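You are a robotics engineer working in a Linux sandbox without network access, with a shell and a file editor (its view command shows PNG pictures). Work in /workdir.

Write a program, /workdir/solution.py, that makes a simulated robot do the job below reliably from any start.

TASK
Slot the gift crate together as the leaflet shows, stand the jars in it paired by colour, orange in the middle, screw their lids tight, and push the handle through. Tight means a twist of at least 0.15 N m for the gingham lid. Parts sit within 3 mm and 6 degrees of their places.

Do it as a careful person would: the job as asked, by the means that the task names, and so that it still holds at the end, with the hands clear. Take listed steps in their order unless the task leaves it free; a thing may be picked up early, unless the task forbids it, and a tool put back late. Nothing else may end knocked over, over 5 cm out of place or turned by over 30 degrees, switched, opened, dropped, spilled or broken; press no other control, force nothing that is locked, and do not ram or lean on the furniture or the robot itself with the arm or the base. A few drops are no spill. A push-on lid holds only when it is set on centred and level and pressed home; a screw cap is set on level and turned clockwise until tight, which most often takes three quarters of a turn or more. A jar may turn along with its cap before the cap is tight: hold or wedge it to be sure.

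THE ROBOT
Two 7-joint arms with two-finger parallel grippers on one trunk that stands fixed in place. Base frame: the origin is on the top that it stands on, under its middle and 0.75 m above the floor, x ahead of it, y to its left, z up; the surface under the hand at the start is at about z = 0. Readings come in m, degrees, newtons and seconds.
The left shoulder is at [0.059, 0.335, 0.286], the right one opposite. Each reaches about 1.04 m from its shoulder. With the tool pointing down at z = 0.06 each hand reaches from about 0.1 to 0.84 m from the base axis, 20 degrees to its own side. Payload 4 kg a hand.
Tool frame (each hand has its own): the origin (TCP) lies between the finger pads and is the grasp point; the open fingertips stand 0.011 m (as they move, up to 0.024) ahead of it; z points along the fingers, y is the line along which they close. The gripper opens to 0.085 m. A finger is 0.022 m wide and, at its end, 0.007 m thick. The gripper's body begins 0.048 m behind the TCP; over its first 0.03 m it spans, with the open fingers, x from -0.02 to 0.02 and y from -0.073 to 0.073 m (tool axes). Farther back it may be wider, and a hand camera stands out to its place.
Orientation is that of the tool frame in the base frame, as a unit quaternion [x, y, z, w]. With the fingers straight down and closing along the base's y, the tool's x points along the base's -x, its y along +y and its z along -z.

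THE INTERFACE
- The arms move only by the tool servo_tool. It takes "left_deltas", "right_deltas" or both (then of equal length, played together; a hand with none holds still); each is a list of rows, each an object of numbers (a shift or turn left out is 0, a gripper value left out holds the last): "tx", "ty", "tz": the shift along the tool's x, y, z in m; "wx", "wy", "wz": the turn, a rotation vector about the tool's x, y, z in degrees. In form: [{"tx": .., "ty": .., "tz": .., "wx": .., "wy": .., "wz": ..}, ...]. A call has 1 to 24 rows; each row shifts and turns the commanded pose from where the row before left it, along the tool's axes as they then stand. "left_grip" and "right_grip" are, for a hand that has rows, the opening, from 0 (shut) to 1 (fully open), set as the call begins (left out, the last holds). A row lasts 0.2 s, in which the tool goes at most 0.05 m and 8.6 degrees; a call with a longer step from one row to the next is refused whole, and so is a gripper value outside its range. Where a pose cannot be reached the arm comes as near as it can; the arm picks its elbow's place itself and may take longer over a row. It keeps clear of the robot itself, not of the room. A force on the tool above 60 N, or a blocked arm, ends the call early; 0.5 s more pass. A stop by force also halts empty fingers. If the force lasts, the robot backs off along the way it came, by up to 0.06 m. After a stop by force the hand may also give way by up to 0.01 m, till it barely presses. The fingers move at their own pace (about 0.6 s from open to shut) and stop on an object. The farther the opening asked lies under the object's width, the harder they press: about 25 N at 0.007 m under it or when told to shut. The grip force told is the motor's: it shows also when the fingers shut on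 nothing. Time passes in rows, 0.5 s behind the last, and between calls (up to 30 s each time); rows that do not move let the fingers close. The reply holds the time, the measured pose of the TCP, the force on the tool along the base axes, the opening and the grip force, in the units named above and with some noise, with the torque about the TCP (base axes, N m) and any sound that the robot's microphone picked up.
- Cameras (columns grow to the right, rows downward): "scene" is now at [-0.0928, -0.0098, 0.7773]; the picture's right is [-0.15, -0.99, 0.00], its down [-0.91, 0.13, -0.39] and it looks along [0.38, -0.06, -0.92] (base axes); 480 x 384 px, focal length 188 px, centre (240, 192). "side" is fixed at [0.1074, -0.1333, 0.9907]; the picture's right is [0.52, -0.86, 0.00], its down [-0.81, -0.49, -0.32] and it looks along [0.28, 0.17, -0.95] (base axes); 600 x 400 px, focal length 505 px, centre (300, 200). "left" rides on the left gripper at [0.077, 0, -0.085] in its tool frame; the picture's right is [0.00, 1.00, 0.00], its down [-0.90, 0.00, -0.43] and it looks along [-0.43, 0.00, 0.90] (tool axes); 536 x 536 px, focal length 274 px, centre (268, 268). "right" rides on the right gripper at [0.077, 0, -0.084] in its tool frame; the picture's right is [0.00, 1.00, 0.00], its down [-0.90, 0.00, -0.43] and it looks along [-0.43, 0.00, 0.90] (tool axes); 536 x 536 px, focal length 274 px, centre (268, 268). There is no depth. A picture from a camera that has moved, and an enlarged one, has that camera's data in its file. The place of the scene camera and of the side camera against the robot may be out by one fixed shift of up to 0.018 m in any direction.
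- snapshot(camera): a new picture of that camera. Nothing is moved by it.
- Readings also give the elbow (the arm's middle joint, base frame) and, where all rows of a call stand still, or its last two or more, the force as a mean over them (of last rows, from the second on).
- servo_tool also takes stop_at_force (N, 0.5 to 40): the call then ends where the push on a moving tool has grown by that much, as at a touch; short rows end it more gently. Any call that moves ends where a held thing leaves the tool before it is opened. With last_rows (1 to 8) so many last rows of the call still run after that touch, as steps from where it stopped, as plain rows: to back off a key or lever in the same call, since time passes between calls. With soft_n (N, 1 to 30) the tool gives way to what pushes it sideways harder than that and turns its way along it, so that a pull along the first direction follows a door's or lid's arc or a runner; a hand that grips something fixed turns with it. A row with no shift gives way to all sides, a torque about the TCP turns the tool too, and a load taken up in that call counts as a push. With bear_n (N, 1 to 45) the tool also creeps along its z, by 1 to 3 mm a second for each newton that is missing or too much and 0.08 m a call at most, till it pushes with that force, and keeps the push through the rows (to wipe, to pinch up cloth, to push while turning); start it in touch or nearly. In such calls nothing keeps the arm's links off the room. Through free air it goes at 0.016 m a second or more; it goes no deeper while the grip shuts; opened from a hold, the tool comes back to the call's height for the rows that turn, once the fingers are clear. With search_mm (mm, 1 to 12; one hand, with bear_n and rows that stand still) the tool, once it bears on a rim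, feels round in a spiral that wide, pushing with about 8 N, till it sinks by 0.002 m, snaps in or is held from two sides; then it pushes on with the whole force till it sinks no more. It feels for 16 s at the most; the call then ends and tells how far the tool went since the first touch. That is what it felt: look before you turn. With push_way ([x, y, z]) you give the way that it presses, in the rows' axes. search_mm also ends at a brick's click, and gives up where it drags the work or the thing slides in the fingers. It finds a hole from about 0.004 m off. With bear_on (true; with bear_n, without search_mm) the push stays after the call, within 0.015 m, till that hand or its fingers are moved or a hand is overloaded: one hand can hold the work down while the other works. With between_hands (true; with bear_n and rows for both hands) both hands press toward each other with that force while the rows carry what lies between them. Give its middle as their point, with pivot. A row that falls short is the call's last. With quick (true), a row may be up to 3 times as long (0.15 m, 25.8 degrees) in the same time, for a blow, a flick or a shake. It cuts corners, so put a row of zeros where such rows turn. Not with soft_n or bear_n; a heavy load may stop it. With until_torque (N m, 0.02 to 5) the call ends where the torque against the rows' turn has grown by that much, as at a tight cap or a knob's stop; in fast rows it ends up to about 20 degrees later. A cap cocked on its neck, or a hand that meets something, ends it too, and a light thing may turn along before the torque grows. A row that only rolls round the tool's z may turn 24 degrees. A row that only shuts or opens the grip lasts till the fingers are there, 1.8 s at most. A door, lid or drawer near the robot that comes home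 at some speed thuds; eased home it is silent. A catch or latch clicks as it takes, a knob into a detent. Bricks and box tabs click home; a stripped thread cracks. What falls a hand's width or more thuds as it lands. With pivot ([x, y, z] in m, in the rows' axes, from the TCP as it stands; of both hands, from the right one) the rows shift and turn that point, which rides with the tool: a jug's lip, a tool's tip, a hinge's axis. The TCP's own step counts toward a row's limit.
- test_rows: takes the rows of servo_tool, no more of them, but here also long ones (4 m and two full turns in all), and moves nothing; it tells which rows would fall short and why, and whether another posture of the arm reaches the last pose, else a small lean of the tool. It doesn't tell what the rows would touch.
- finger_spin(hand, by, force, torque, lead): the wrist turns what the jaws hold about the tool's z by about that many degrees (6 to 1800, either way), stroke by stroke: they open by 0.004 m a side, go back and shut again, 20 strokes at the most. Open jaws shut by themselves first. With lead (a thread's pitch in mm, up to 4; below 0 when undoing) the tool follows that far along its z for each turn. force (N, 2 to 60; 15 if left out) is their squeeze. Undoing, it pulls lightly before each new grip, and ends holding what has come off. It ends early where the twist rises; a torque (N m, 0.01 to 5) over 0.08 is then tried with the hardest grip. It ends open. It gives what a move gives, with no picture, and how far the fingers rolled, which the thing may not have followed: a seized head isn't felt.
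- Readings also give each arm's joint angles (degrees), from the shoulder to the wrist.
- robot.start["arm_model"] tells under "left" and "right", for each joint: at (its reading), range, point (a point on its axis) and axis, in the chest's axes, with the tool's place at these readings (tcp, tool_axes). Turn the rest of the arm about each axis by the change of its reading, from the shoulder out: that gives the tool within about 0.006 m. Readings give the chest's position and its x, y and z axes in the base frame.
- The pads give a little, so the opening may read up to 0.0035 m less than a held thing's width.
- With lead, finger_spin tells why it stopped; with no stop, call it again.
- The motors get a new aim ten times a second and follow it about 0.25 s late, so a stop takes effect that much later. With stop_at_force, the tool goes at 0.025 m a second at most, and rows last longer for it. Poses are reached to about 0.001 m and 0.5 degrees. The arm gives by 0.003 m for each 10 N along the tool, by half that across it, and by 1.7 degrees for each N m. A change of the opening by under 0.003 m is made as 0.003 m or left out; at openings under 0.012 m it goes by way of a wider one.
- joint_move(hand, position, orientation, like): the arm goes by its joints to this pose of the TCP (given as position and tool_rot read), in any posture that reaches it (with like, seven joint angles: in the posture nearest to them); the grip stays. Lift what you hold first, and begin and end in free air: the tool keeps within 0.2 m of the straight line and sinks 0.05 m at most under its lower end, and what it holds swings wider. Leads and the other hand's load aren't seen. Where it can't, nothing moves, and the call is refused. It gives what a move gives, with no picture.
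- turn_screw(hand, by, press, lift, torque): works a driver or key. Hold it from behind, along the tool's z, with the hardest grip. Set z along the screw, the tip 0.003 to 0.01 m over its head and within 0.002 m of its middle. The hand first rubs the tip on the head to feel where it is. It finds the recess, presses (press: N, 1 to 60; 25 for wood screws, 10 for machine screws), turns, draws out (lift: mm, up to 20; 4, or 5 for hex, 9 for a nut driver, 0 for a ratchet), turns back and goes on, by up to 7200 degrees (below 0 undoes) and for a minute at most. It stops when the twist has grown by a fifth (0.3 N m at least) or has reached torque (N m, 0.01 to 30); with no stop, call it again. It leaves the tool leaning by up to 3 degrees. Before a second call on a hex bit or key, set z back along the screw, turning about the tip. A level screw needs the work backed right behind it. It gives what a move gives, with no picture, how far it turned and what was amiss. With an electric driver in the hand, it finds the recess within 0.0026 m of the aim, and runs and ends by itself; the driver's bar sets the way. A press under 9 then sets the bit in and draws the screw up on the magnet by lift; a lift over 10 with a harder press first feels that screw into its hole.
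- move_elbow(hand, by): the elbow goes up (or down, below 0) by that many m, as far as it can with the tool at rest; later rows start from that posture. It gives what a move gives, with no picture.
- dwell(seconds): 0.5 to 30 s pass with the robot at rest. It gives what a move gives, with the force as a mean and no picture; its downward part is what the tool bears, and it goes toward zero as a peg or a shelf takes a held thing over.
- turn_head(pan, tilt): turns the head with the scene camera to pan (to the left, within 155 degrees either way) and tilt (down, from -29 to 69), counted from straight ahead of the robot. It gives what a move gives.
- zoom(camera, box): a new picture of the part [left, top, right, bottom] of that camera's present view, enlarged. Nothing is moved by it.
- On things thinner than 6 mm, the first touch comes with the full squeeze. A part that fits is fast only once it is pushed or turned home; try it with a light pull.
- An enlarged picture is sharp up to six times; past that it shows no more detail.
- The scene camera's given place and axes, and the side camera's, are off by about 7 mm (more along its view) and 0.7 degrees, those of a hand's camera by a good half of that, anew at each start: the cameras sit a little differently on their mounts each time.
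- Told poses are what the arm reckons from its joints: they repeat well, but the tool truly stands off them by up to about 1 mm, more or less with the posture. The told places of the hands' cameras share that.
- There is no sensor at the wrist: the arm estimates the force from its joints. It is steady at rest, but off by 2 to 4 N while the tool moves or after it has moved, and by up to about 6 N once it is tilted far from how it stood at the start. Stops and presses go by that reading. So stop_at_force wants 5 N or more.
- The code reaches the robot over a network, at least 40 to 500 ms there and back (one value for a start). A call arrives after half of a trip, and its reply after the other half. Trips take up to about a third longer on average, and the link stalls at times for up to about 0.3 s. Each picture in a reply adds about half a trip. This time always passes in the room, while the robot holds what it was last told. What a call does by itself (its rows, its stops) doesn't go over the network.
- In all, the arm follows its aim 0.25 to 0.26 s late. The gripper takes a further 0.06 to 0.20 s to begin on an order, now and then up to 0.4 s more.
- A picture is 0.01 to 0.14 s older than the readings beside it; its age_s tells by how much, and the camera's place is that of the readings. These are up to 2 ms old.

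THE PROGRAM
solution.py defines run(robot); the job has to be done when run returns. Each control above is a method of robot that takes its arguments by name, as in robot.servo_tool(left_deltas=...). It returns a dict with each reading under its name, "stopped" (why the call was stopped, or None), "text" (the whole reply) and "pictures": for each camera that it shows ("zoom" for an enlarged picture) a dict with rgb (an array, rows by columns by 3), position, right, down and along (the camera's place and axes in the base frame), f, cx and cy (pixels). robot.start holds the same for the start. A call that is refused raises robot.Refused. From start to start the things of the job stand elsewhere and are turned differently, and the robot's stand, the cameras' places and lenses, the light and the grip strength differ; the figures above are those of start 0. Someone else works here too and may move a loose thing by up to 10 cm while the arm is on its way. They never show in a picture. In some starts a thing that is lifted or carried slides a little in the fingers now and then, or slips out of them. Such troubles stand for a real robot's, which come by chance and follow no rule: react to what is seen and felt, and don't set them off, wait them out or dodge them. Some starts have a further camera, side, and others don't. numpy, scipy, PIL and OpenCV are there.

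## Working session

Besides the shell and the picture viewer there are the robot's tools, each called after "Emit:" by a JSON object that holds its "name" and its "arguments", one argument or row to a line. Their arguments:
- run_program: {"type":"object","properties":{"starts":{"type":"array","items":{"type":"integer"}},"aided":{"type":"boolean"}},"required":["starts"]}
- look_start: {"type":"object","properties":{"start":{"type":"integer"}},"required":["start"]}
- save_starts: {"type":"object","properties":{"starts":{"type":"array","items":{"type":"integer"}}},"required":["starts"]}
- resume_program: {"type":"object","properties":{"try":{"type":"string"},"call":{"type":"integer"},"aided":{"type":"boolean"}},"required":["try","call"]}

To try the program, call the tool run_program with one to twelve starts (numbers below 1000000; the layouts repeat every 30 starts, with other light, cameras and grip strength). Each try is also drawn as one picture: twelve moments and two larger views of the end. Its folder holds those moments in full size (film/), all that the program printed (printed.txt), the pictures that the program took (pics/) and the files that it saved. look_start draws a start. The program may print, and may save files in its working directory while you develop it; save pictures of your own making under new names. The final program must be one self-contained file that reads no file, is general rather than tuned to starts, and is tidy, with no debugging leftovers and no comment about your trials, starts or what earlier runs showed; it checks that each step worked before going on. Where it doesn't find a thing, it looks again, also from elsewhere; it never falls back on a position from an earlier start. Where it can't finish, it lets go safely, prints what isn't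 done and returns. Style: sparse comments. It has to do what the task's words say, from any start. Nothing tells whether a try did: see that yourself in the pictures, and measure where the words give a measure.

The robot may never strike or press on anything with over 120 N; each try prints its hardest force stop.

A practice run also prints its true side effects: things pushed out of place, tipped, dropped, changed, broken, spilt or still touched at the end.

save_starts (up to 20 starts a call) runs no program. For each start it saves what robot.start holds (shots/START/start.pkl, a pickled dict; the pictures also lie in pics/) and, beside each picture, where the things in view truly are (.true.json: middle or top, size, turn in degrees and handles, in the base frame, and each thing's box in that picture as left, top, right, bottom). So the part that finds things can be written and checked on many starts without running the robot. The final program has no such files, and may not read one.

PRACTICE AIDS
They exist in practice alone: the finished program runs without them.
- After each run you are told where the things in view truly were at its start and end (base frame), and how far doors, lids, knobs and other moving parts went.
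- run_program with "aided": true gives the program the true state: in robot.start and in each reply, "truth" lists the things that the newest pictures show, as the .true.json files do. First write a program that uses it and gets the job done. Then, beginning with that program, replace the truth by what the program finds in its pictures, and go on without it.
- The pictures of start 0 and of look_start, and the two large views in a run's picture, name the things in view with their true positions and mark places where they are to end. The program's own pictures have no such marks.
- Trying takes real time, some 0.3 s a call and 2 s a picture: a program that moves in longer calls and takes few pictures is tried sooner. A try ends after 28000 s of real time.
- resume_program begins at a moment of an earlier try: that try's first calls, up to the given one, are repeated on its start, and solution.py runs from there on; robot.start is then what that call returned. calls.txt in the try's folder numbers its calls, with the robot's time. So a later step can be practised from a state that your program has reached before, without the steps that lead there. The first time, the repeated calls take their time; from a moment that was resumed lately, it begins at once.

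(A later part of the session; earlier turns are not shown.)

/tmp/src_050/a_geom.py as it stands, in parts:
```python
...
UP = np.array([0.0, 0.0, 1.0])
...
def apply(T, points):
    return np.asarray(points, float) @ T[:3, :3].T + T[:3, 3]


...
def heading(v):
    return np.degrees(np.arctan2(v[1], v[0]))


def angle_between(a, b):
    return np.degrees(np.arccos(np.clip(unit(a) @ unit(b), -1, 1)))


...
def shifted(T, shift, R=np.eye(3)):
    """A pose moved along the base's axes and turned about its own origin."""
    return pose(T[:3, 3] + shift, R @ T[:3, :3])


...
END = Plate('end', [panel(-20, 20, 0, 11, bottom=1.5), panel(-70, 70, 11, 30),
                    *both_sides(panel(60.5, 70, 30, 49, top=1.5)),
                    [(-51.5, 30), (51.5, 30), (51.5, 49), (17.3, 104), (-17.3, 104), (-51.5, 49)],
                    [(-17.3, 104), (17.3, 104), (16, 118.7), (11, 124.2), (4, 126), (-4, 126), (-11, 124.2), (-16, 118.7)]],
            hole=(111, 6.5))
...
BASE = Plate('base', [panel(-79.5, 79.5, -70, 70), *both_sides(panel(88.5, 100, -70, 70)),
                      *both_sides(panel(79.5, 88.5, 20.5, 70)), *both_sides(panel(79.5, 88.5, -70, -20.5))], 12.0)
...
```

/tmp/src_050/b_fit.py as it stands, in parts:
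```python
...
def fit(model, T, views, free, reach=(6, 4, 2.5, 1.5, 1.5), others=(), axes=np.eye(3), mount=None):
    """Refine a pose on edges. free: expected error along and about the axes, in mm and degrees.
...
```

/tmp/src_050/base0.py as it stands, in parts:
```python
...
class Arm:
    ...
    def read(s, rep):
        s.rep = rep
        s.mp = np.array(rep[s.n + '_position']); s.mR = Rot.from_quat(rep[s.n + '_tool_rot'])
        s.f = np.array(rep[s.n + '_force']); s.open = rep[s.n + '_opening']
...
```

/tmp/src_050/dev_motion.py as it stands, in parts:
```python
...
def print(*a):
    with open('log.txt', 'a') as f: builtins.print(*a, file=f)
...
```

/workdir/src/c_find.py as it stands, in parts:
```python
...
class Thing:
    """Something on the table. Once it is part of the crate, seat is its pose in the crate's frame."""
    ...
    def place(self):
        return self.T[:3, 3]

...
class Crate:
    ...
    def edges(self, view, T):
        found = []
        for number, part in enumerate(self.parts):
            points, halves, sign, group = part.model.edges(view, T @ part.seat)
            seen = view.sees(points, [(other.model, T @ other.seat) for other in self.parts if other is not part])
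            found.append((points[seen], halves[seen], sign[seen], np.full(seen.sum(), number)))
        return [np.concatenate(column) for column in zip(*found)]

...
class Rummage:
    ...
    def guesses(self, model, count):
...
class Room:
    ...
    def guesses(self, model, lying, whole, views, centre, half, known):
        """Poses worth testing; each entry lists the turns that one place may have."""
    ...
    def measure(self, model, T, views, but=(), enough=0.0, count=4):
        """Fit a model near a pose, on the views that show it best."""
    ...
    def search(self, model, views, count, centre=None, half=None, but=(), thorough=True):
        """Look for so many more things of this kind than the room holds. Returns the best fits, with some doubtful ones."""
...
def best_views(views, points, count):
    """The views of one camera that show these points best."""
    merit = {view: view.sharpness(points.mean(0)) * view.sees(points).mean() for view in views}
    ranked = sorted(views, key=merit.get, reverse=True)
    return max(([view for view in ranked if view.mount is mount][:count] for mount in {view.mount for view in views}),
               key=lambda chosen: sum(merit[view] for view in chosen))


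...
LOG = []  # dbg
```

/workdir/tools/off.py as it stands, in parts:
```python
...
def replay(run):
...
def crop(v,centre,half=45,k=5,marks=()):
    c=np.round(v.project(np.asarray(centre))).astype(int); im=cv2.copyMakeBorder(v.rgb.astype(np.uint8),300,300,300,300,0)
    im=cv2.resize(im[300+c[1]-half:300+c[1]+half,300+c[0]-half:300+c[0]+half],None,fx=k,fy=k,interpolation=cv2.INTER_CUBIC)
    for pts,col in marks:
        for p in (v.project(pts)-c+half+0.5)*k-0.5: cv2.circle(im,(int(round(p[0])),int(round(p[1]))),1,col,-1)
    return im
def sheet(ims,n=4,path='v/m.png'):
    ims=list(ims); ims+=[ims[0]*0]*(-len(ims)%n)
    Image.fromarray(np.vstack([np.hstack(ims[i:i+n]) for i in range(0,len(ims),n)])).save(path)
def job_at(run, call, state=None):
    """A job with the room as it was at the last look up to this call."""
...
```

```bash
cd /workdir && cat src/e_plan.py src/d_arm.py
```

```text
# ---------------------------------------------------------------- grasps

class Grasp:
    """The tool's pose G in a thing's frame, the width held, and the opening to come in with. A final one can seat the thing."""

    def __init__(self, G, width, play, cost, final):
        self.G, self.width, self.cost, self.final = G, width, cost, final
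        self.entry, self.release = width + play, max(width + min(play, 6 * MM), 0.016)


def pinches(point, closing, approach, width, play, cost, leans=(0,), final=True):
    """Grasps whose fingertips reach a point; when they lean, their leading corner does. Sizes in mm."""
    for lean in leans:
        z = spin(np.multiply(closing, np.radians(lean))) @ approach
        for y in (np.array(closing), np.negative(closing)):
            x = np.cross(y, z)
            origin = np.multiply(point, MM) - z * tip_reach(width * MM) - x * 0.011 * np.sign(round(x @ approach, 6))
            yield Grasp(pose(origin, np.c_[x, y, z]), width * MM, play * MM, cost + (lean / 20) ** 2, final)


def plate_grasps(plate):
    half, top = plate.length / 2 / MM, plate.height / 2 / MM
    depth = min(26, 2 * top - 16)
    for x in np.arange(-(half // 7) + 2, half // 7 - 1) * 7:
        for way in (1, -1):
            pad = np.array([(x + a, 0, way * (top - b)) for a in range(-10, 11, 2) for b in np.linspace(1, depth, 7)]) * MM
            cover = np.mean(plate.distance(pad) < 0)
            if cover > 0.55:
                cost = (x / 30) ** 2 + 6 * (1 - cover)
                yield from pinches((x, 0, way * (top - depth)), (0, 1, 0), (0, 0, -way), 8, 14, cost, (0, -12, 12, -24, 24))
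                yield from pinches((x, 0, way * (top - depth)), (0, 1, 0), (0, 0, -way), 8, 8, cost + 4)
            if top < 35 and abs(x) < 50:
                for play, cost in ((12, 0), (6, 3)):
                    yield from pinches((x, -2.3 * way, 0), (0, 0, 1), (0, -way, 0), 2 * top, play, cost + (x / 40) ** 2, (0, -20, 20, -35, 35))
    for way in (1, -1):
        if plate is END:
            yield from pinches((0, -2.3 * way, -63.5), (1, 0, 0), (0, -way, 0), 40, 12, 4, (0,))
            for x in (-65, 65):
                yield from pinches((x, -2.3 * way, -33), (0, 0, 1), (0, -way, 0), 38, 10, 2, (0, 20 * way * np.sign(x)))
        for x, z, width in {SHORT: [(27.75, -1, 46.5), (-27.75, -1, 46.5)],
                            LONG: [(55.75, 1, 46.5), (-55.75, 1, 46.5), (0, 1, 47)]}.get(plate, ()):
            yield from pinches((x, -0.8 * way, z * 8.7), (1, 0, 0), (0, -way, 0), width, 2.6, 12, (35 * way * z,))


def handle_grasps():
    for depth, cost in ((9, 0), (4.3, 2)):
        for z in (-94.5, 94.5):
            yield from pinches((-depth, 0, z), (0, 1, 0), (-1, 0, 0), 12, 14, cost)
        for z, roll in product(range(-90, 91, 15), (0, -20, 20)):
            R = rot('z', roll)
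            yield from pinches(R @ (-depth, 0, z), R[:, 1], -R[:, 0], 12, 9, cost + (z / 40) ** 2 + (roll / 14) ** 2, final=False)


def jar_grasps():
    for play, cost in ((14, 0), (7, 3)):
        for closing in ring(1, 0, 24)[:12]:
            yield from pinches((0, 0, 16.5), closing, -UP, 36, play, cost)
            for lean in (9, 18, 27, 38, 50):
                yield from pinches((0, 0, 16.5 - min(lean / 9, 2)), closing, -UP, 36, play, cost + 6, (-lean, lean))
        for closing, angle, reach in product(np.eye(3)[:2], range(0, 360, 15), (6, -8)):
            approach = spin(closing * np.radians(angle)) @ UP
            yield from pinches(reach * approach - 9 * UP, closing, approach, 44, play, cost + 8 - reach / 3, final=False)


def lid_grasps():
    for (play, cost), closing, way in product(((14, 0), (7, 3)), ring(1, 0, 24)[:12], (1, -1)):
        yield from pinches((0, 0, 0.5 * way), closing, -UP * way, 42, play, cost, final=way > 0)
        for lean in (9, 18, 27, 38, 50):
            yield from pinches(UP * way * (0.5 - min(lean / 6, 4.5)), closing, -UP * way, 42, play, cost + 6, (-lean, lean), way > 0)
        yield from pinches(closing * way * 9, UP, -closing * way, 11, play, cost + 10, final=False)


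@lru_cache(None)
def grasps(model):
    return list(plate_grasps(model) if isinstance(model, Plate) else {HANDLE: handle_grasps, JAR: jar_grasps, LID: lid_grasps}[model]())


def pinches_round(point, closing, width, reach, cost):
    """Grasps from all round a line through a point, whose fingertips pass it by a reach. Sizes in mm."""
    first = unit(np.cross(closing, (0.6, 0.8, 0) if closing[2] else UP))
    for angle, (play, more) in product(range(0, 360, 15), ((12, 30), (6, 33))):
        approach = spin(np.multiply(closing, np.radians(angle))) @ first
        yield from pinches(point + reach * approach, closing, approach, width, play, cost + more, final=False)


def makeshift_grasps(model):
    """Poor grasps, good enough to lift a thing out of a tight spot."""
    if model is JAR:
        for turn in (0, 30, 45, 60, 90, 120, 135, 150):
            closing, corner = rot('z', turn)[:, 0], np.abs(rot('z', turn)[:2, 0]) * 14.5
            for z in (-15, -7, 1):
                yield from pinches_round(UP * z, closing, 2 * corner.sum() + 15, 3 + np.ptp(corner) if turn % 90 else -7, 4 * bool(turn % 90))
        for reach in (0, -8):
            yield from pinches_round(0 * UP, UP, 52, reach, 2 - reach / 3)
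        for side, play in product(ring(1, 0, 24), (12, 6)):
            yield from pinches(16.5 * UP + 5 * side, np.cross(side, UP), unit(side - 0.01 * UP), 36, play, 36 - play / 3, final=False)
    elif model is LID:
        for side in ring(1, 0, 24):
            yield from pinches_round(-UP, side, 42, 3, 0)
            yield from pinches_round(side * 17, UP, 11, 4, 2)
            yield from pinches(side * 18.2 + 0.5 * UP, side, UP, 5.5, 8, 34, (0, -15, 15), final=False)
    elif model is not HANDLE:
        for corner in model.middles[::4] * [1, 0, 1]:
            inward = corner - unit(corner * [0.3, 1, 1]) * 0.007
            yield from pinches_round(inward / MM, (0, 1, 0), 8, 5, 0)


@lru_cache(None)
def makeshifts(model):
    return list(makeshift_grasps(model))


class Planner:
    """Chooses arms and grasps for taking a thing and bringing it to one of its goal poses."""

    def __init__(self, room, thing, goals, views=(), failures=(), before=None, steepest=None):
        self.room, self.thing, self.goals, self.views, self.failures = room, thing, goals, views, failures
        self.obstacles = room.fixtures + [other for other in room.things if other is not thing]
        self.before, self.known, self.steepest = before, {}, steepest or (24 if thing.model is JAR else 35)

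    def effort(self, arm, tool, steepest=60):
        if angle_between(tool[:3, 2], -UP) > steepest:
            return np.inf
        stance = arm.stance_for(tool)
        if not arm.reaches(stance, 0):
            return np.inf
        failed = sum(17 * close_to(where, tool, 0.012, 25) + 3 * close_to(where, tool, 0.05, 181) for who, where in self.failures if who is arm)
        return ((angle_between(tool[:3, 2], -UP) / 14) ** 2 + 4 * max(0, 1 - arm.yaw_room(stance) / 30)
                + 15 * max(0, -arm.side * stance[1]) + 8 * (not arm.reaches(stance, 0.008)) + failed)

    def crowding(self, tool, *openings):
        key = (*(tool[:3].ravel() * 3000).round(), *openings)
            self.known[key] = 0.0
            for other in self.obstacles:
                room = min(gap(hand(opening), tool, other.model, other.T, 8 * MM) for opening in openings)
                self.known[key] += (4 - room / (2 * MM)) ** 2 if room > 0.3 * MM else np.inf
                if np.isinf(self.known[key]):
                    break

    def blindness(self, arm, goal, G):
        """A cost for setting a lid on where one of the crate's ends hides it from the hand's camera."""
        ends = [(END, other.T) for other in self.obstacles if other.model is END and self.thing.model is LID]
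        return 10 * hidden(apply(goal, ring(0.01, 0.005, 6)), apply(goal @ G, arm.camera[:3, 3]), ends).mean()

    def taking(self, arm, grasp, exact, steepest=60):
        tool = self.thing.T @ grasp.G
        cost = grasp.cost + self.effort(arm, tool, steepest)
        if self.before:
            cost += 6 * (arm is not self.before[0]) + 2 * (not close_to(tool, self.before[1], 1, 9))
        if exact and cost < np.inf:
            tips = box((-0.012, 0, 0.012), np.outer((-1, 1), grasp.entry / 2 + np.array([0, 0.004, 0.009])).ravel(),
                       [tip_reach(grasp.width) - 0.003])
            cost += self.crowding(tool, grasp.entry, grasp.width) + 40 * self.room.unswept(apply(tool, tips), self.views)
        return cost

    def placing(self, arm, G, opening, exact=True):
        """The cost of the best goal for a hand at G, and that goal."""
        best = np.inf, None
        for goal in self.goals:
            cost = self.effort(arm, goal @ G, self.steepest)
            if exact and cost < best[0]:
                cost += self.crowding(goal @ G, opening) + self.blindness(arm, goal, G)
            if cost < best[0]:
                best = cost, goal
        return best

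    def seating(self, arm, grasp, exact):
        if (arm, grasp, exact) not in self.known:
            self.known[arm, grasp, exact] = self.placing(arm, grasp.G, grasp.release, exact)[0] if grasp.final else np.inf
        return self.known[arm, grasp, exact]

    def goal(self, arm):
        """The best goal for the thing as the hand now holds it, or None."""
        return self.placing(arm, inverse(arm.in_hand), arm.grasp.release)[1] if arm.grasp.final else None

    def partner(self, arm, grasp, G, banned=()):
        """The best grasp for the other hand to take over with, while this one holds the thing at G."""
        def cost(second, exact):
            spread = angle_between(G[:3, 2], second.G[:3, 2])
            if spread < 65 or any(close_to(second.G, other.G, 0.01, 20) for other in banned):
                return np.inf
            total = second.cost + 6 * (spread > 135) + self.seating(arm.other, second, False)
            if exact and total < np.inf:
                room = gap(hand(grasp.entry), G, hand(second.entry), second.G, 0.02)
                if room < 7 * MM:
                    return np.inf
                total += (10 - room / (2 * MM)) ** 2 / 4 + self.seating(arm.other, second, True) - self.seating(arm.other, second, False)
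            return total
        return cheapest([second for second in grasps(self.thing.model) if second.final and second.G[2, 2] < -0.9], cost, 30)

    def choose(self, arms):
        """An arm and a grasp to take the thing with: straight to its goal, else by a change of hands, else to set it down."""
        def direct(option, exact):
            cost = self.taking(*option, exact) if option[1].final else np.inf
            return cost + self.seating(*option, exact) if cost < np.inf else cost

        def handed(option, exact):
            cost = self.taking(*option, exact)
            return cost + self.partner(*option, option[1].G)[0] if exact and cost < np.inf else cost

        def anyhow(option, exact):
            return self.taking(*option, exact, 70) + 15 * (self.thing.model in (JAR, LID) and option[1].G[2, 2] > -0.6)

        options = list(product(arms, grasps(self.thing.model)))
        if self.room.threaded(self.thing):
            outer = apply(inverse(self.thing.T), self.room.frame[:3, 3] + UP * 0.12)[2]
            options = [(arm, grasp) for arm, grasp in options if grasp.final and grasp.G[2, 3] * outer < 0]
        for cost, most in ((direct, 200), (handed, 25), (anyhow, 50)):
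            if cost is not handed or self.thing.model is not HANDLE and (self.thing.T[2, 2] < 0.7 or isinstance(self.thing.model, Plate)):
                total, option = cheapest(options + list(product(arms, makeshifts(self.thing.model))) * (cost is anyhow), cost, most)
                if option and (total < 110 or cost is anyhow):
                    trace('plan', cost.__name__, self.thing.model.name, total, option[0].name, option[0].stance_for(self.thing.T @ option[1].G), option[1].entry)  # dbg
                    return option
        raise Trouble(f'the {self.thing.model.name} is out of the fingers\' reach')


def cheapest(options, cost, most=200):
    """The option of least exact cost. The rough cost is never more than the exact one."""
    best, tested = (np.inf, None), 0
    for rough, option in sorted(((cost(option, False), option) for option in options), key=lambda entry: entry[0]):
        if rough >= best[0] or tested >= most:
            break
        exact = cost(option, True)
        tested += exact < np.inf
        if exact < best[0]:
            best = exact, option
    return best


# ---------------------------------------------------------------- arms

class Arm:
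    """One arm with its camera. A stance is the tool's x, y, z, its yaw (unwrapped) and its lean about the base's x and y."""

    def __init__(self, robot, name):
        self.robot, self.name = robot, name
        self.side = 1 if name == 'left' else -1
        self.shoulder = np.array([0.059, 0.335 * self.side, 0.286])
        self.park = np.array([0.47, 0.43 * self.side, 0.33, 110 * self.side, 0, 0])
        self.aloft = self.park + [0, 0.03 * self.side, 0.19, 0, 0, 0]
        self.mount, self.other, self.looks, self.asked = Mount(), None, 0, 0.085
        self.held = self.grasp = self.in_hand = None
        self.read(robot.start)
        self.stance = self.measured(heading(self.tool[:3, 3] - self.shoulder) + self.side * (160 - self.joints[6]))
        self.camera = inverse(self.tool) @ camera_pose(robot.start['pictures'][name])

    def read(self, reply):
        self.opening, self.twist = reply[self.name + '_opening'], reply[self.name + '_torque'][2]
        self.joints = np.array(reply[self.name + '_joint angles'])
        self.stands_at(pose(reply[self.name + '_position'], Rotation.from_quat(reply[self.name + '_tool_rot']).as_matrix()))

    def stands_at(self, tool):
        self.tool = tool
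        if self.held:
            self.held.T = tool @ self.in_hand

    def measured(self, yaw):
        return np.r_[self.tool[:3, 3], angles_of(self.tool[:3, :3], yaw)]

    def parked(self):
        return min(np.abs(self.stance[:3] - place[:3]).max() for place in (self.park, self.aloft)) < 0.01

    def wound_up(self, goal):
        """True when the shoulder's joints are turned the wrong way round, or the wrist's are for an upright goal."""
        return self.joints[1] < 0 and abs(self.joints[0]) > 100 or self.joints[5] < 0 and np.hypot(*goal[4:]) < 30

    def unwind(self):
        """From the parking place, stand the upper arm upright and turn the joints back."""
        stance = np.r_[self.shoulder[:2] + [0.32, 0], 0.3, self.park[3:]] if self.joints[1] < 0 else self.park
        self.attempt(stance)
        self.raise_elbow()
        trace('unwind', self.name, self.joints)  # dbg
        if self.tool[2, 3] > 0.25:
            with suppress(self.robot.Refused):
                self.read(self.robot.joint_move(hand=self.name, position=stance[:3].tolist(), like=[0, 0, 0, 100, 0, 70, 70],
                                                orientation=Rotation.from_matrix(facing(*stance[3:])).as_quat().tolist()))
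                self.stance = stance
        trace('unwound', self.name, self.joints)  # dbg

    def raise_elbow(self):
        self.read(self.robot.move_elbow(hand=self.name, by=0.2))

    def holds(self):
        return self.held is not None and abs(self.opening - self.grasp.width) < 4 * MM

    def yaw_room(self, stance):
        """Degrees left to the nearer end of the wrist's range."""
        return 155 - abs(self.side * (stance[3] - heading(stance[:3] - self.shoulder)) - 160)

    def wrist(self, stance):
        """Where the wrist is, seen from the shoulder."""
        return stance[:3] - 0.31 * facing(*stance[3:])[:, 2] - self.shoulder

    def cramped(self, stance):
        """True where the elbow is at its limit, or so nearly over the shoulder that the joints there may swing round."""
        wrist = self.wrist(stance)
        span = np.linalg.norm(wrist)
        return span < 0.255 or angle_between(wrist, UP) - np.degrees(np.arccos(min((span ** 2 + 0.0786) / (0.842 * span), 1))) < 7

    def eased(self, stance):
        """A stance moved out from the shoulder till the arm has room."""
        while self.cramped(stance):
            stance = stance + np.r_[unit(self.wrist(stance)[:2]) * 0.005, 0, 0, 0, 0]
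        return stance

    def reaches(self, stance, margin=0.012):
        wrist = self.wrist(stance)
        return (self.yaw_room(stance) >= 0 and np.hypot(*wrist[:2]) > 0.18 + margin and 0.255 + margin < np.linalg.norm(wrist) < 0.7
                and np.hypot(*(stance[:2] - self.other.shoulder[:2])) > 0.2 + 3 * margin)

    def stance_for(self, T):
        return np.r_[T[:3, 3], angles_of(T[:3, :3], heading(T[:3, 3] - self.shoulder) + self.side * 160)]

    def aim(self, target, distance, yaw, pitch=0.0, high=15.0):
        """The stance that shows the target so many degrees above the picture's middle."""
        R = rot('z', yaw) @ rot('y', pitch) @ DOWN
        camera = pose(R=R) @ self.camera
        return self.stance_for(pose(target - camera[:3, :3] @ rot('x', high)[:, 2] * distance - camera[:3, 3], R))

    def arc(self, start, goal):
        """Stances from start to goal on a curve round the shoulder, a row apart."""
        a, b = ([np.hypot(*(s[:2] - self.shoulder[:2])), heading(s[:3] - self.shoulder), *s[2:]] for s in (start, goal))
        count = max(np.linalg.norm(goal[:3] - start[:3]) / 0.03, np.abs(goal[3:] - start[3:]).sum() / 8)
        return [np.r_[self.shoulder[:2] + s[0] * rot('z', s[1])[:2, 0], s[2:]] for s in np.linspace(a, b, int(count) + 2)[1:]]

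    def line(self, goals, step, turn):
        """Stances from the present one through the goals, no farther apart than a step and a turn."""
        path = [self.stance]
        for goal in goals:
            change = goal - path[-1]
            count = int(np.ceil(max(np.linalg.norm(change[:3]) / step, np.abs(change[3:]).sum() / turn, 1)))
            path += list(np.linspace(path[-1], goal, count + 1)[1:])
        return path

    def rows(self, goals, step, turn):
        path = self.line(goals, step, turn)
        steps = [inverse(frame_of(a)) @ frame_of(b) for a, b in zip(path, path[1:])]
        return path, [dict(zip(('tx', 'ty', 'tz', 'wx', 'wy', 'wz'), map(float, [*T[:3, 3], *np.degrees(spin_of(T[:3, :3]))])))
                      for T in steps]

    def can_follow(self, goals):
        try:
            reply = self.robot.test_rows(**{self.name + '_deltas': self.rows(goals[::-1 - len(goals) // 12][::-1], 0.3, 60)[1]})
        except self.robot.Refused:
            return False
        trace('test', self.name, reply['text'][:300]) if 'fall short' in reply['text'] else 0  # dbg
        return 'fall short' not in reply['text']

    def attempt(self, *goals, opening=None, step=0.04, turn=8.4, **options):
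        """Go through the stances in straight lines; a repeated stance is a pause. Returns why it ended early, or None."""
        path, rows = self.rows(goals or [self.stance], step, turn)
        if opening is not None:
            self.asked, options[self.name + '_grip'] = opening, float(np.clip(opening / 0.085, 0, 1))
        for first in range(0, len(rows), 24):
            reply = self.robot.servo_tool(**{self.name + '_deltas': rows[first:first + 24]}, **options)
            self.read(reply)
            why = reply['stopped'] or ('out of reach' if 'out of reach' in reply['text'] else None)
            heard(reply, why)  # dbg
            if why:
                part = path[first:first + 25]
                line = np.vstack([np.linspace(a, b, 20) for a, b in zip(part, part[1:])])
                nearest = min(line, key=lambda stance: np.hypot(*np.multiply(apart(frame_of(stance), self.tool), (1, MM))))
                self.stance = nearest if "row's line" in why else self.measured(nearest[3])
                return why
        self.stance = path[-1]
        drift(self, path, options)  # dbg
        if not close_to(frame_of(self.stance), self.tool, 4.5 * MM, 2) and not self.held:
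            trace('off', self.name, apart(frame_of(self.stance), self.tool))  # dbg
            self.stance = self.measured(self.stance[3])
        return None

    def move(self, *goals, **options):
        self.check(self.attempt(*goals, **options))

    def check(self, why):
        if why:
            raise Trouble(f'the {self.name} arm was stopped: {why}')
        if self.held and not self.holds():
            raise Trouble(f'the {self.held.model.name} slipped out')

    def feel(self, *goals, force=7.0):
        """Go slowly till something is touched; True if so."""
        why = self.attempt(*goals, goals[-1], step=0.005, turn=3, stop_at_force=force)
        self.check(None)
        return why is not None

    def backed(self, distance, stance=None):
        """A stance drawn back along the fingers."""
        stance = self.stance if stance is None else stance
        return stance - np.r_[facing(*stance[3:])[:, 2] * distance, 0, 0, 0]

    def shut(self):
        self.move(self.stance, self.stance, opening=0)

    def let_go(self, opening):
        self.held = None
        self.move(self.stance, self.stance, opening=opening)

    def look(self, free=True):
        """Take a picture. Its camera pose also tells where the tool stands, and in free air where it was sent."""
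        reply = self.robot.snapshot(camera=self.name)
        picture = reply['pictures'][self.name]
        if free:
            self.looks += 1
            change = inverse(self.tool @ self.camera) @ camera_pose(picture)
            self.camera = self.camera @ pose(change[:3, 3] / self.looks, spin(spin_of(change[:3, :3]) / self.looks))
        self.stands_at(camera_pose(picture) @ inverse(self.camera))
        if free:
            self.stance = (self.stance + self.measured(self.stance[3])) / 2
        view = View(picture, self.mount, self.tool, self.opening, [(hand(self.other.opening), self.other.tool)])
        looked(self, view, reply)  # dbg
        return view
```

```bash
cd /workdir && cat > tools/t4.py <<'E'
from off import *
run='runs/050_start79'
vs=replay(run); views=[v for v in vs if v.call<=49]
job,_=job_at(run,53)
room=job.room
e1=[t for t in room.things if t.model is END][0]
room.things=[t for t in room.things if t.model is BASE]
T=shifted(e1.T,[-0.056,0,0])
def show(t): print(t.place.round(4),round(heading(t.T[:3,0]),1),round(angle_between(t.T[:3,2],UP),1),round(t.score,2))
show(room.measure(END,T,views))
for poses in room.guesses(END,0,True,views,room.centre,room.half,room.things):
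    if abs(poses[0][0,3]-0.292)<0.02 and abs(poses[0][1,3]-0.22)<0.03:
        best = best_views(views, apply(poses[0], END.corners[::3]), 3)
        G = max(poses, key=lambda T: fit(END, T, best, (4, 4, 1, 1, 1, 3), reach=(4,))[1])
        show(Thing(END,G)); m=room.measure(END,G,views); show(m); show(room.measure(END,m.T,views,(),0.72))
room.things.append(e1)
print('with first')
show(room.measure(END,T,views))
for t in room.search(END,views,1,thorough=False): show(t)
print('later')
room.things.remove(e1)
views=[v for v in vs if 95<v.call<=109]
print(len(views))
show(room.measure(END,T,views))
S.LOG.clear()
for t in room.search(END,views,1,thorough=False): show(t)
for l in S.LOG: print(l[:5])
for poses in room.guesses(END,0,True,views,room.centre,room.half,room.things): print(poses[0][:3,3].round(3))
E
python3 tools/t4.py; grep -n "^GREEN\|^def hue\|^BLUE\|^VIVID\|^FELT\|^WHITE\|^SURE" -A3 src/a_geom.py | head -50
```

```text
[0.2916 0.22   0.072 ] 89.9 0.0 0.83
[0.2936 0.2241 0.072 ] 80.0 0.0 1.0
[0.2928 0.2243 0.0732] 80.6 2.9 0.38
[0.2921 0.2254 0.072 ] 81.4 0.0 0.44
[0.2936 0.2301 0.072 ] 80.0 0.0 1.0
[0.2932 0.229  0.0724] 80.9 0.9 0.39
[0.2921 0.2265 0.0752] 83.6 7.0 0.48
with first
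[0.2916 0.22   0.072 ] 89.9 0.0 0.85
[0.2916 0.22   0.072 ] 89.9 0.0 0.85
later
7
[0.2936 0.2239 0.072 ] 89.5 0.0 0.73
[0.3254 0.2072 0.072 ] 110.4 0.0 0.47
('end', 0, array([0.325, 0.207, 0.072]), np.float64(0.47), None)
('end', 0, array([ 0.391, -0.47 ,  0.007]), np.float64(0.27), None)
[0.338 0.032 0.072]
[0.288 0.036 0.072]
[ 0.324 -0.116  0.072]
[ 0.34  -0.252  0.072]
[0.326 0.156 0.072]
[ 0.32  -0.416  0.063]
[ 0.326 -0.102  0.072]
[ 0.36  -0.296  0.072]
[ 0.326 -0.138  0.072]
[ 0.312 -0.322  0.072]
[0.326 0.214 0.072]
[0.308 0.112 0.072]
17:SURE = 0.55
18-
19-
20-class Trouble(Exception):
--
363:def hue_mask(low, high, saturation, value=(0.1, 2.0)):
364-    def mask(rgb):
365-        h, s, v = cv2.split(cv2.cvtColor(cv2.GaussianBlur(rgb, (0, 0), 0.8) / 255, cv2.COLOR_RGB2HSV))
366-        return ((h - low) % 360 <= high - low) & (s >= saturation[0]) & (s < saturation[1]) & (v > value[0]) & (v < value[1])
--
370:GREEN, BLUE, FELT = hue_mask(65, 165, (0.1, 0.55)), hue_mask(175, 240, (0.1, 0.7)), hue_mask(175, 240, (0.2, 0.7))
371:WHITE, VIVID = hue_mask(0, 360, (0, 0.17), (0.45, 2.0)), hue_mask(0, 360, (0.6, 2))
372-JAMS = {'cherry': hue_mask(-20, 12, (0.5, 2)), 'apricot': hue_mask(14, 45, (0.35, 2)), 'grape': hue_mask(245, 320, (0.3, 2))}
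373-
374-END = Plate('end', [panel(-20, 20, 0, 11, bottom=1.5), panel(-70, 70, 11, 30),
```

```bash
cd /workdir && python3 - <<'E'
import glob,re,collections
for f in sorted(glob.glob('runs/0[3-5]*_start*/log.txt')):
    L=open(f).read().split('\n')
    if not L or 'calibrated' not in L[0]: continue
    s=next((l for l in L if ' stock ' in l),None)
    if not s: continue
    c=collections.Counter(re.findall(r'\((end|side|handle|long divider|short divider|jar|lid) ',s))
    want=dict(end=2,side=2,handle=1,jar=6,lid=6); want['long divider']=1; want['short divider']=2
    miss={k:v-c[k] for k,v in want.items() if c[k]!=v}
    sc=[float(x) for x in re.findall(r'\] ([\d.]+)\)',s)]
    if miss or min(sc)<0.65: print(f,miss,min(sc))
print(len(glob.glob('runs/0[3-5]*_start*/log.txt')))
E
```

```text
runs/031_start11/log.txt {'long divider': 1} 0.73
runs/034_start24/log.txt {} 0.6
runs/035_start24/log.txt {} 0.62
runs/039_start142/log.txt {'lid': 1} 0.8
runs/050_start79/log.txt {'end': 1} 0.75
107
```

```bash
cd /workdir && grep -h "left the tool\|slipped out" runs/03[1-9]*/log.txt runs/04[01]*/log.txt runs/050*/log.txt | grep -v forced | grep TROUBLE | wc -l; for f in runs/03[1-9]*/log.txt runs/040*/log.txt runs/041*/log.txt runs/050*/log.txt; do grep -B3 "TROUBLE.*\(left the tool\|slipped out\)" $f | grep -v "^--" | python3 -c "
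import sys
L=sys.stdin.read().split('\n')
for i,l in enumerate(L):
    if 'TROUBLE' in l and 'forced' not in l and ('left the tool' in l or 'slipped' in l): print('$f'[5:18], l[:30],'|', L[i-1][:110],'|',L[i-2][:60])
"; done
```

```text
26
031_start3/lo 188 330 TROUBLE the left arm w | 188 330   .. stopped in row 3 (left hand): the held thing left the tool; the commanded pose is now the measure | 187 329 grip long divider 0.008 0.008
031_start5/lo 134 238 TROUBLE the side slipp | 133 236 grip side 0.0079 0.008 | 129 231 plan side 0.004934 (left [ 0.5159  0.2697  0.0497 89
033_start1/lo 211 411 TROUBLE the left arm w | 211 411   .. stopped in row 8 (left hand): the held thing left the tool; the commanded pose is now the measure | 208 406 grip short divider 0.008 0.008
033_start16/l 446 844 TROUBLE the right arm  | 446 844   .. stopped in row 20 (right hand): the held thing left the tool; the commanded pose is now the measu | 443 837 grip lid 0.0416 0.042
033_start41/l 63 132 TROUBLE the left arm wa | 63 132   .. stopped in row 9 (left hand): the held thing left the tool; the commanded pose is now the measured | 60 128 grip end 0.0081 0.008
034_start22/l 63 139 TROUBLE the left arm wa | 63 139   .. stopped in row 5 (left hand): the held thing left the tool; the commanded pose is now the measured | 60 136 grip end 0.008 0.008
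035_start22/l 587 1208 TROUBLE the right arm | 587 1208   .. stopped in row 1 (right hand): the held thing left the tool; the commanded pose is now the measu | 585 1205 grip jar 0.036 0.036
037_start126/ 352 649 TROUBLE the right arm  | 352 649   .. stopped in row 3 (right hand): the held thing left the tool; the commanded pose is now the measur | 351 647 grip jar 0.036 0.036
037_start127/ 337 662 TROUBLE the right arm  | 337 662   .. stopped in row 4 (right hand): the held thing left the tool; the commanded pose is now the measur | 334 658 grip jar 0.0356 0.036
039_start134/ 484 898 TROUBLE the left arm w | 484 898   .. stopped in row 18 (left hand): the held thing left the tool; the commanded pose is now the measur | 483 893 crate 0.8323 [240.4  -0.7   0.3] y0.29
039_start135/ 63 133 TROUBLE the left arm wa | 63 133   .. stopped in row 8 (left hand): the held thing left the tool; the commanded pose is now the measured | 60 129 grip end 0.0081 0.008
039_start136/ 61 149 TROUBLE the left arm wa | 61 149   .. stopped in row 3 (left hand): the held thing left the tool; the commanded pose is now the measured | 60 147 grip end 0.008 0.008
039_start140/ 378 637 TROUBLE the right arm  | 378 637   .. stopped in row 3 (right hand): the held thing left the tool; the commanded pose is now the measur | 377 636 grip jar 0.0357 0.036
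040_start147/ 91 189 TROUBLE the left arm wa | 91 189   .. stopped in row 3 (left hand): the held thing left the tool; the commanded pose is now the measured | 90 188 grip end 0.0081 0.008
040_start147/ 441 842 TROUBLE the right arm  | 441 842   .. stopped in row 3 (right hand): the held thing left the tool; the commanded pose is now the measur | 440 841 crate 0.8591 [340.6  -0.2   0.9] y0.11
040_start147/ 714 1354 TROUBLE the right arm | 714 1354   .. stopped in row 13 (right hand): the held thing left the tool; the commanded pose is now the meas | 711 1348 grip lid 0.0412 0.042
040_start149/ 319 556 TROUBLE the right arm  | 319 556   .. stopped in row 3 (right hand): the held thing left the tool; the commanded pose is now the measur | 318 554 grip jar 0.0359 0.036
040_start162/ 93 207 TROUBLE the left arm wa | 93 207   .. stopped in row 9 (left hand): the held thing left the tool; the commanded pose is now the measured | 90 202 grip end 0.008 0.008
040_start163/ 254 565 TROUBLE the right arm  | 254 565   .. stopped in row 4 (right hand): the held thing left the tool; the commanded pose is now the measur | 253 564 grip short divider 0.0467 0.0465
040_start163/ 416 968 TROUBLE the right arm  | 416 968   .. stopped in row 1 (right hand): the held thing left the tool; the commanded pose is now the measur | 413 965 grip jar 0.0355 0.036
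041_start126/ 1189 2304 TROUBLE the right ar | 1189 2304   .. stopped in row 13 (right hand): the held thing left the tool; the commanded pose is now the mea | 1184 2294 grip lid 0.0412 0.042
041_start127/ 133 284 TROUBLE the side slipp | 133 284   .. stopped in row 5 (left hand): the held thing left the tool; the commanded pose is now the measure | 131 280 crate 0.8744 [339.1   0.   -0.2] y0.11
050_start62/l 478 1255 TROUBLE the right arm | 478 1255   .. stopped in row 3 (right hand): the held thing left the tool; the commanded pose is now the measu | 477 1253 grip jar 0.0445 0.044
050_start68/l 237 523 TROUBLE the left arm w | 237 523   .. stopped in row 1 (left hand): the held thing left the tool; the commanded pose is now the measure | 235 520 grip side 0.008 0.008
050_start73/l 529 1112 TROUBLE the right arm | 529 1112   .. stopped in row 4 (right hand): the held thing left the tool; the commanded pose is now the measu | 526 1109 grip jar 0.036 0.036
050_start73/l 1040 2110 TROUBLE the right ar | 1040 2110   .. stopped in row 7 (right hand): the held thing left the tool; the commanded pose is now the meas | 1035 2096 grip lid 0.0413 0.042
```

```bash
cd /workdir && for s in 68 73 85; do echo == $s; grep -n "TROUBLE\|DROPPING\|=== step" runs/050_start$s/log.txt | cut -c1-130 | tail -24 | head -14; done; cat tools/feas.py | head -40
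```

```text
== 68
4:49 95 === step 0 end real 236
11:64 144 DROPPING end [364.2 220.8 134.8] y89.86 tilt 15
13:64 149 TROUBLE the left arm was stopped: the held thing left the tool (forced)
45:127 295 === step 1 end real 535
67:158 350 === step 2 side real 591
89:186 404 === step 3 side real 641
96:201 423 DROPPING side [464.6 243.5  91.6] y90.16 tilt 0
98:201 428 TROUBLE the left arm was stopped: the held thing left the tool (forced)
115:237 523 TROUBLE the left arm was stopped: stopped in row 1 (left hand): the held thing left the tool; the commanded pose is no
120:254 557 TROUBLE the side is out of the fingers' reach
122:259 596 TROUBLE the side is out of the fingers' reach
124:261 601 TROUBLE the side is out of the fingers' reach
126:263 605 TROUBLE the side is out of the fingers' reach
128:265 610 TROUBLE the side is out of the fingers' reach
== 73
526:868 1711 TROUBLE the left arm was stopped: the held thing left the tool (forced)
588:959 1884 === step 17 grape lid real 2241
603:994 1971 DROPPING lid [418.1  -5.7 260.8] y-178.49 tilt 69
605:994 1976 TROUBLE the left arm was stopped: the held thing left the tool (forced)
622:1040 2110 TROUBLE the right arm was stopped: stopped in row 7 (right hand): the held thing left the tool; the commanded pose i
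626:1059 2140 TROUBLE the lid is out of the fingers' reach
628:1064 2178 TROUBLE the lid is out of the fingers' reach
630:1066 2192 TROUBLE the lid is out of the fingers' reach
632:1068 2207 TROUBLE the lid is out of the fingers' reach
634:1070 2222 TROUBLE the lid is out of the fingers' reach
695:1154 2353 === step 18 grape lid real 2749
696:1154 2353 TROUBLE the lid is out of the fingers' reach
698:1159 2374 TROUBLE the lid is out of the fingers' reach
700:1161 2390 TROUBLE the lid is out of the fingers' reach
== 85
165:294 565 === step 7 cherry jar real 697
172:306 586 TROUBLE the jar was not gripped
194:337 639 === step 8 cherry jar real 769
201:350 656 DROPPING jar [ 419.8 -233.3   65.2] y4.69 tilt 10
203:350 661 TROUBLE the right arm was stopped: the held thing left the tool (forced)
224:392 760 === step 9 apricot jar real 967
242:414 792 === step 10 apricot jar real 997
249:429 809 DROPPING jar [ 405.2 -116.8  190.9] y-51.82 tilt 15
251:429 815 TROUBLE the right arm was stopped: the held thing left the tool (forced)
280:491 958 === step 11 grape jar real 1171
287:508 980 DROPPING jar [360.8 -44.4 167.2] y89.72 tilt 10
289:508 988 TROUBLE the right arm was stopped: the held thing left the tool (forced)
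293:527 1018 TROUBLE the jar is out of the fingers' reach
295:532 1055 TROUBLE the jar is out of the fingers' reach
"""feas.py part [cases] : which plan each dropped thing gets"""
from cases import *
LOGS=[]; S.trace=lambda *a: LOGS.append(a)
cs=cases(sorted(glob.glob('runs/034*')))
OLD={}
for f in glob.glob('v/rum_*.pkl'): OLD.update(pickle.load(open(f,'rb')))
def setup(k):
    c=cs[k]; d=pickle.load(open(c['run']+'/looks.pkl','rb'))
    l=[l for l in d['looks'] if l['call'] in c['calls']][-7:][0]
    rb=Rb(); rb.start=pickle.load(open('shots/0/start.pkl','rb')); job=Job(rb); job.room=R(l['things'],c['run']+'/state0.pkl')
    for a in job.arms: a.stance=a.park; a.tool=frame_of(a.park)
    n,T,sc,jam=OLD[k][0]; t=Thing(S.MODELS[n],T,sc); t.jam=jam; job.room.things.append(t)
    for s in job.steps:
        s.thing=next((x for x in job.room.things if x.seat is not None and x.model is s.model and np.linalg.norm(x.seat[:3,3]-s.seat[:3,3])<0.01),None)
    step=next(s for s in job.steps if s.model is t.model and s.jam==t.jam and not s.thing)
    return job,t,step
if __name__=='__main__':
  for k,c in enumerate(cs):
    if not OLD.get(k) or (len(sys.argv)>2 and str(k) not in sys.argv[2:]) or (len(sys.argv)==2 and k%2!=int(sys.argv[1])): continue
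    job,t,step=setup(k); t0=time.time(); LOGS.clear()
    try:
        arm,g=Planner(job.room,t,job.goals(step)).choose(job.arms); how='%s %.0f lean %.0f w%.0f'%(LOGS[-1][1],LOGS[-1][3],angle_between((t.T@g.G)[:3,2],-UP),g.width*1000)
    except Trouble: how='NONE'
    print(k,t.model.name.split()[0],'%.2f'%t.score,(t.place*100).round().astype(int),'z%.0f y%.0f'%(angle_between(t.T[:3,2],UP),angle_between(t.T[:3,1],UP)),how,'%.0fs'%(time.time()-t0),flush=True)
```

```bash
cd /workdir && cat > tools/t4.py <<'E'
from off import *
ims=[]
for s,call,name in ((68,259,'side'),(73,1064,'lid'),(85,532,'jar')):
    job,vs=job_at(f'runs/050_start{s}',call)
    c=[t for t in job.room.things if t.model.name==name and t.seat is None]
    t=max(c,key=lambda t:angle_between(t.T[:3,2],UP))
    print(s,t.place,t.score,angle_between(t.T[:3,2],UP),t.T[:3,2])
    best=best_views(vs[-9:],t.place[None],4)
    h=120 if s==68 else 60
    ims+=[crop(v,t.place,h,360//(2*h) if s!=68 else 1.5,[(t.model.edges(v,t.T)[0],(255,0,255))]) for v in best]
sheet(ims)
E
python3 tools/t4.py
```

```text
68 [0.4422 0.2467 0.0227] 0.8513008206162549 111.02026576093456 [-0.9265  0.1139 -0.3587]
73 [0.3363 0.0223 0.0711] 0.7639451234745825 63.098644510808086 [0.5377 0.7115 0.4525]
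85 [ 0.3663 -0.0581  0.0594] 0.8422670958515095 50.41781541945211 [ 0.77   -0.0326  0.6372]
```

View /workdir/v/m.png

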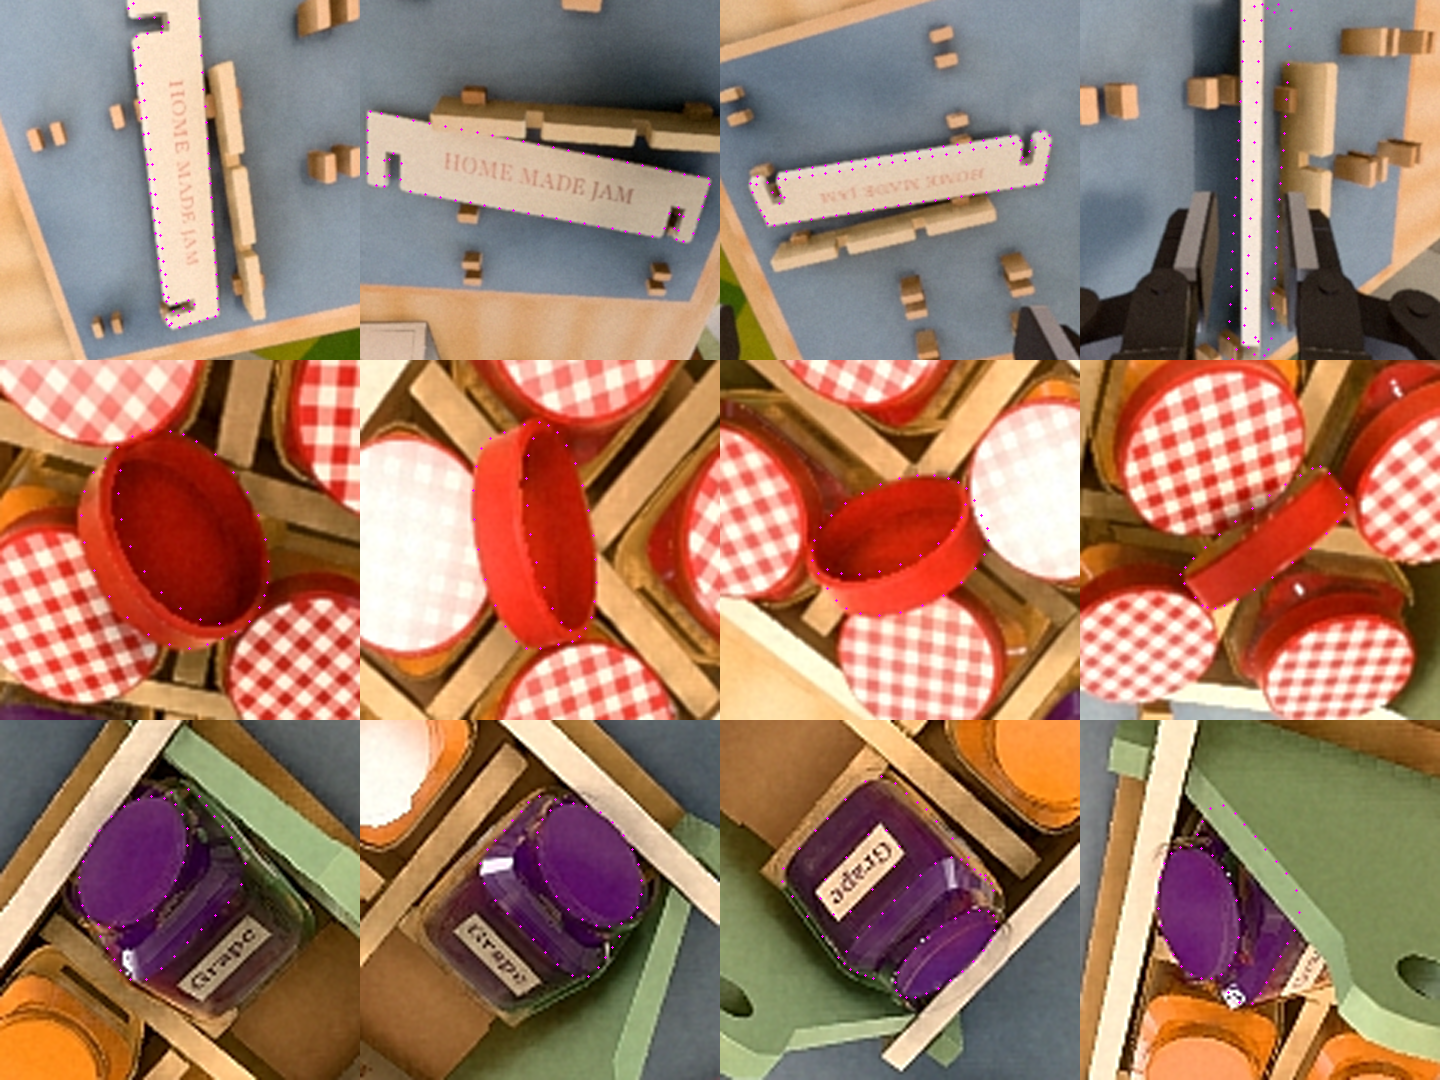

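```bash
cd /workdir && sed -n 1,140p src/a_geom.py; grep -n "def gap" -A22 src/a_geom.py; grep -n "def hand\b\|def hand(" -B2 -A22 src/a_geom.py; sed -n 292,306p src/f_job.py
```

```text
from contextlib import suppress
from functools import cached_property, lru_cache
from itertools import chain, product

import cv2
import numpy as np
from scipy.optimize import least_squares
from scipy.spatial import ConvexHull
from scipy.spatial.transform import Rotation

MM = 1e-3
DOWN = np.diag([-1.0, 1.0, -1.0])
UP = np.array([0.0, 0.0, 1.0])
MAT = 9 * MM
LEAD, THREAD, WEDGED, TIGHT = 4.5 * MM, 180, 27.5, 0.15
LID_WIDTH, LID_RELEASE = 42 * MM, 48 * MM
SURE = 0.55


class Trouble(Exception):
    pass


# ---------------------------------------------------------------- geometry

def rot(axis, degrees):
    R, angle, k = np.eye(3), np.radians(degrees), 'xyz'.index(axis)
    R[k - 2, k - 2] = R[k - 1, k - 1] = np.cos(angle)
    R[k - 1, k - 2], R[k - 2, k - 1] = np.sin(angle), -np.sin(angle)
    return R


def spin(vector):
    return Rotation.from_rotvec(vector).as_matrix()


def spin_of(R):
    return Rotation.from_matrix(R).as_rotvec()


def pose(p=(0, 0, 0), R=np.eye(3)):
    T = np.eye(4)
    T[:3, :3], T[:3, 3] = R, p
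    return T


def inverse(T):
    return pose(-T[:3, :3].T @ T[:3, 3], T[:3, :3].T)


def apply(T, points):
    return np.asarray(points, float) @ T[:3, :3].T + T[:3, 3]


def unit(v):
    return v / np.maximum(np.linalg.norm(v, axis=-1, keepdims=True), 1e-12)


def wrap(angle, period=360.0):
    return (angle + period / 2) % period - period / 2


def heading(v):
    return np.degrees(np.arctan2(v[1], v[0]))


def angle_between(a, b):
    return np.degrees(np.arccos(np.clip(unit(a) @ unit(b), -1, 1)))


def swing(a, b):
    """The shortest turn from one direction to another."""
    return spin(unit(np.cross(a, b)) * np.radians(angle_between(a, b)))


def facing(yaw, lean_x=0.0, lean_y=0.0):
    return spin(np.radians([lean_x, lean_y, 0])) @ rot('z', yaw) @ DOWN


def frame_of(stance):
    return pose(stance[:3], facing(*stance[3:]))


def moved(stance, shift):
    return stance + np.r_[shift, 0, 0, 0]


def angles_of(R, near):
    lean = unit(np.cross(R[:, 2], UP)) * angle_between(R[:, 2], -UP)
    return np.r_[near + wrap(heading(spin(-np.radians(lean)) @ -R[:, 0]) - near), lean[:2]]


def apart(A, B):
    """The distance and the angle between two poses."""
    cosine = (np.trace(A[:3, :3].T @ B[:3, :3]) - 1) / 2
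    return np.linalg.norm(A[:3, 3] - B[:3, 3]), np.degrees(np.arccos(np.clip(cosine, -1, 1)))


def close_to(A, B, distance, degrees):
    return all(np.less(apart(A, B), (distance, degrees)))


def shifted(T, shift, R=np.eye(3)):
    """A pose moved along the base's axes and turned about its own origin."""
    return pose(T[:3, 3] + shift, R @ T[:3, :3])


def x_up(T):
    """The pose turned about its z so that its x points as far up as it can."""
    return T @ pose(R=rot('z', heading(T[2, :2])))


class Solid:
    """A union of convex pieces, each given by its corners."""

    def __init__(self, pieces):
        self.pieces = [np.asarray(piece, float) for piece in pieces]
        self.planes = [np.unique(ConvexHull(piece).equations.round(7), axis=0) for piece in self.pieces]
        self.corners = np.vstack(self.pieces)
        self.reach = np.linalg.norm(self.corners, axis=1).max()

    @cached_property
    def skin(self):
        """Points along the edges of the pieces."""
        points = []
        for piece in self.pieces:
            for a, b in {(min(i, j), max(i, j)) for face in ConvexHull(piece).simplices for i, j in zip(face, np.roll(face, 1))}:
                points.append(np.linspace(piece[a], piece[b], min(int(np.linalg.norm(piece[a] - piece[b]) / 0.005), 30) + 2))
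        points = np.vstack(points)
        return points[np.unique(np.round(points / 0.002), axis=0, return_index=True)[1]]

    def distance(self, points):
        return np.min([(points @ eq[:, :3].T + eq[:, 3]).max(1) for eq in self.planes], axis=0)

    def hides(self, points, eye, grow):
        hidden = np.zeros(len(points), bool)
        for eq in self.planes:
            at_point = points @ eq[:, :3].T + eq[:, 3] - grow
            slope = eq[:, :3] @ eye + eq[:, 3] - grow - at_point
            cross = -at_point / np.where(np.abs(slope) < 1e-12, 1e-12, slope)
147:def gap(a, A, b, B, within):
148-    """The distance between two posed solids, as far as it is less than within."""
149-    pairs = [(a, b, inverse(B) @ A), (b, a, inverse(A) @ B)]
150-    for one, other, T in pairs:
151-        corners = apply(T, one.corners)
152-        if (corners.min(0) > other.corners.max(0) + within).any() or (corners.max(0) < other.corners.min(0) - within).any():
153-            return within
154-    least = within
155-    for one, other, T in pairs:
156-        points = apply(T, one.skin)
157-        points = points[((points > other.corners.min(0) - within) & (points < other.corners.max(0) + within)).all(1)]
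158-        least = other.distance(points).min(initial=least)
159-    return least
160-
161-
162-def hidden(points, eye, around, grow=0.0):
163-    """Which points the solids round about hide from an eye."""
164-    return sum((solid.hides(apply(inverse(T), points), apply(inverse(T), eye), grow) for solid, T in around), np.zeros(len(points))) > 0
165-
166-
167-def extrude(polygon, thickness):
168-    return np.array([(x, y, z) for y in (-thickness / 2, thickness / 2) for x, z in polygon], float)
169-
434-
435-
436:def hand(opening):
437-    return gripper_at(round(opening / MM), True)
            self.arm.attempt(self.ahead(-max(self.depth(self.near) + 0.02, 0)), step=0.01)
        if not self.arm.holds() and self.room.threaded(self.handle):
            self.arm.let_go(self.arm.grasp.entry)
        self.job.park(free)


class Job:
    def __init__(self, robot):
        self.robot = robot
        self.arms = left, right = Arm(robot, 'left'), Arm(robot, 'right')
        left.other, right.other = right, left
        self.steps, self.room, self.lost, self.searches = leaflet_steps(), None, None, 0
        self.failures, self.offers = [], []

    def work(self):
```

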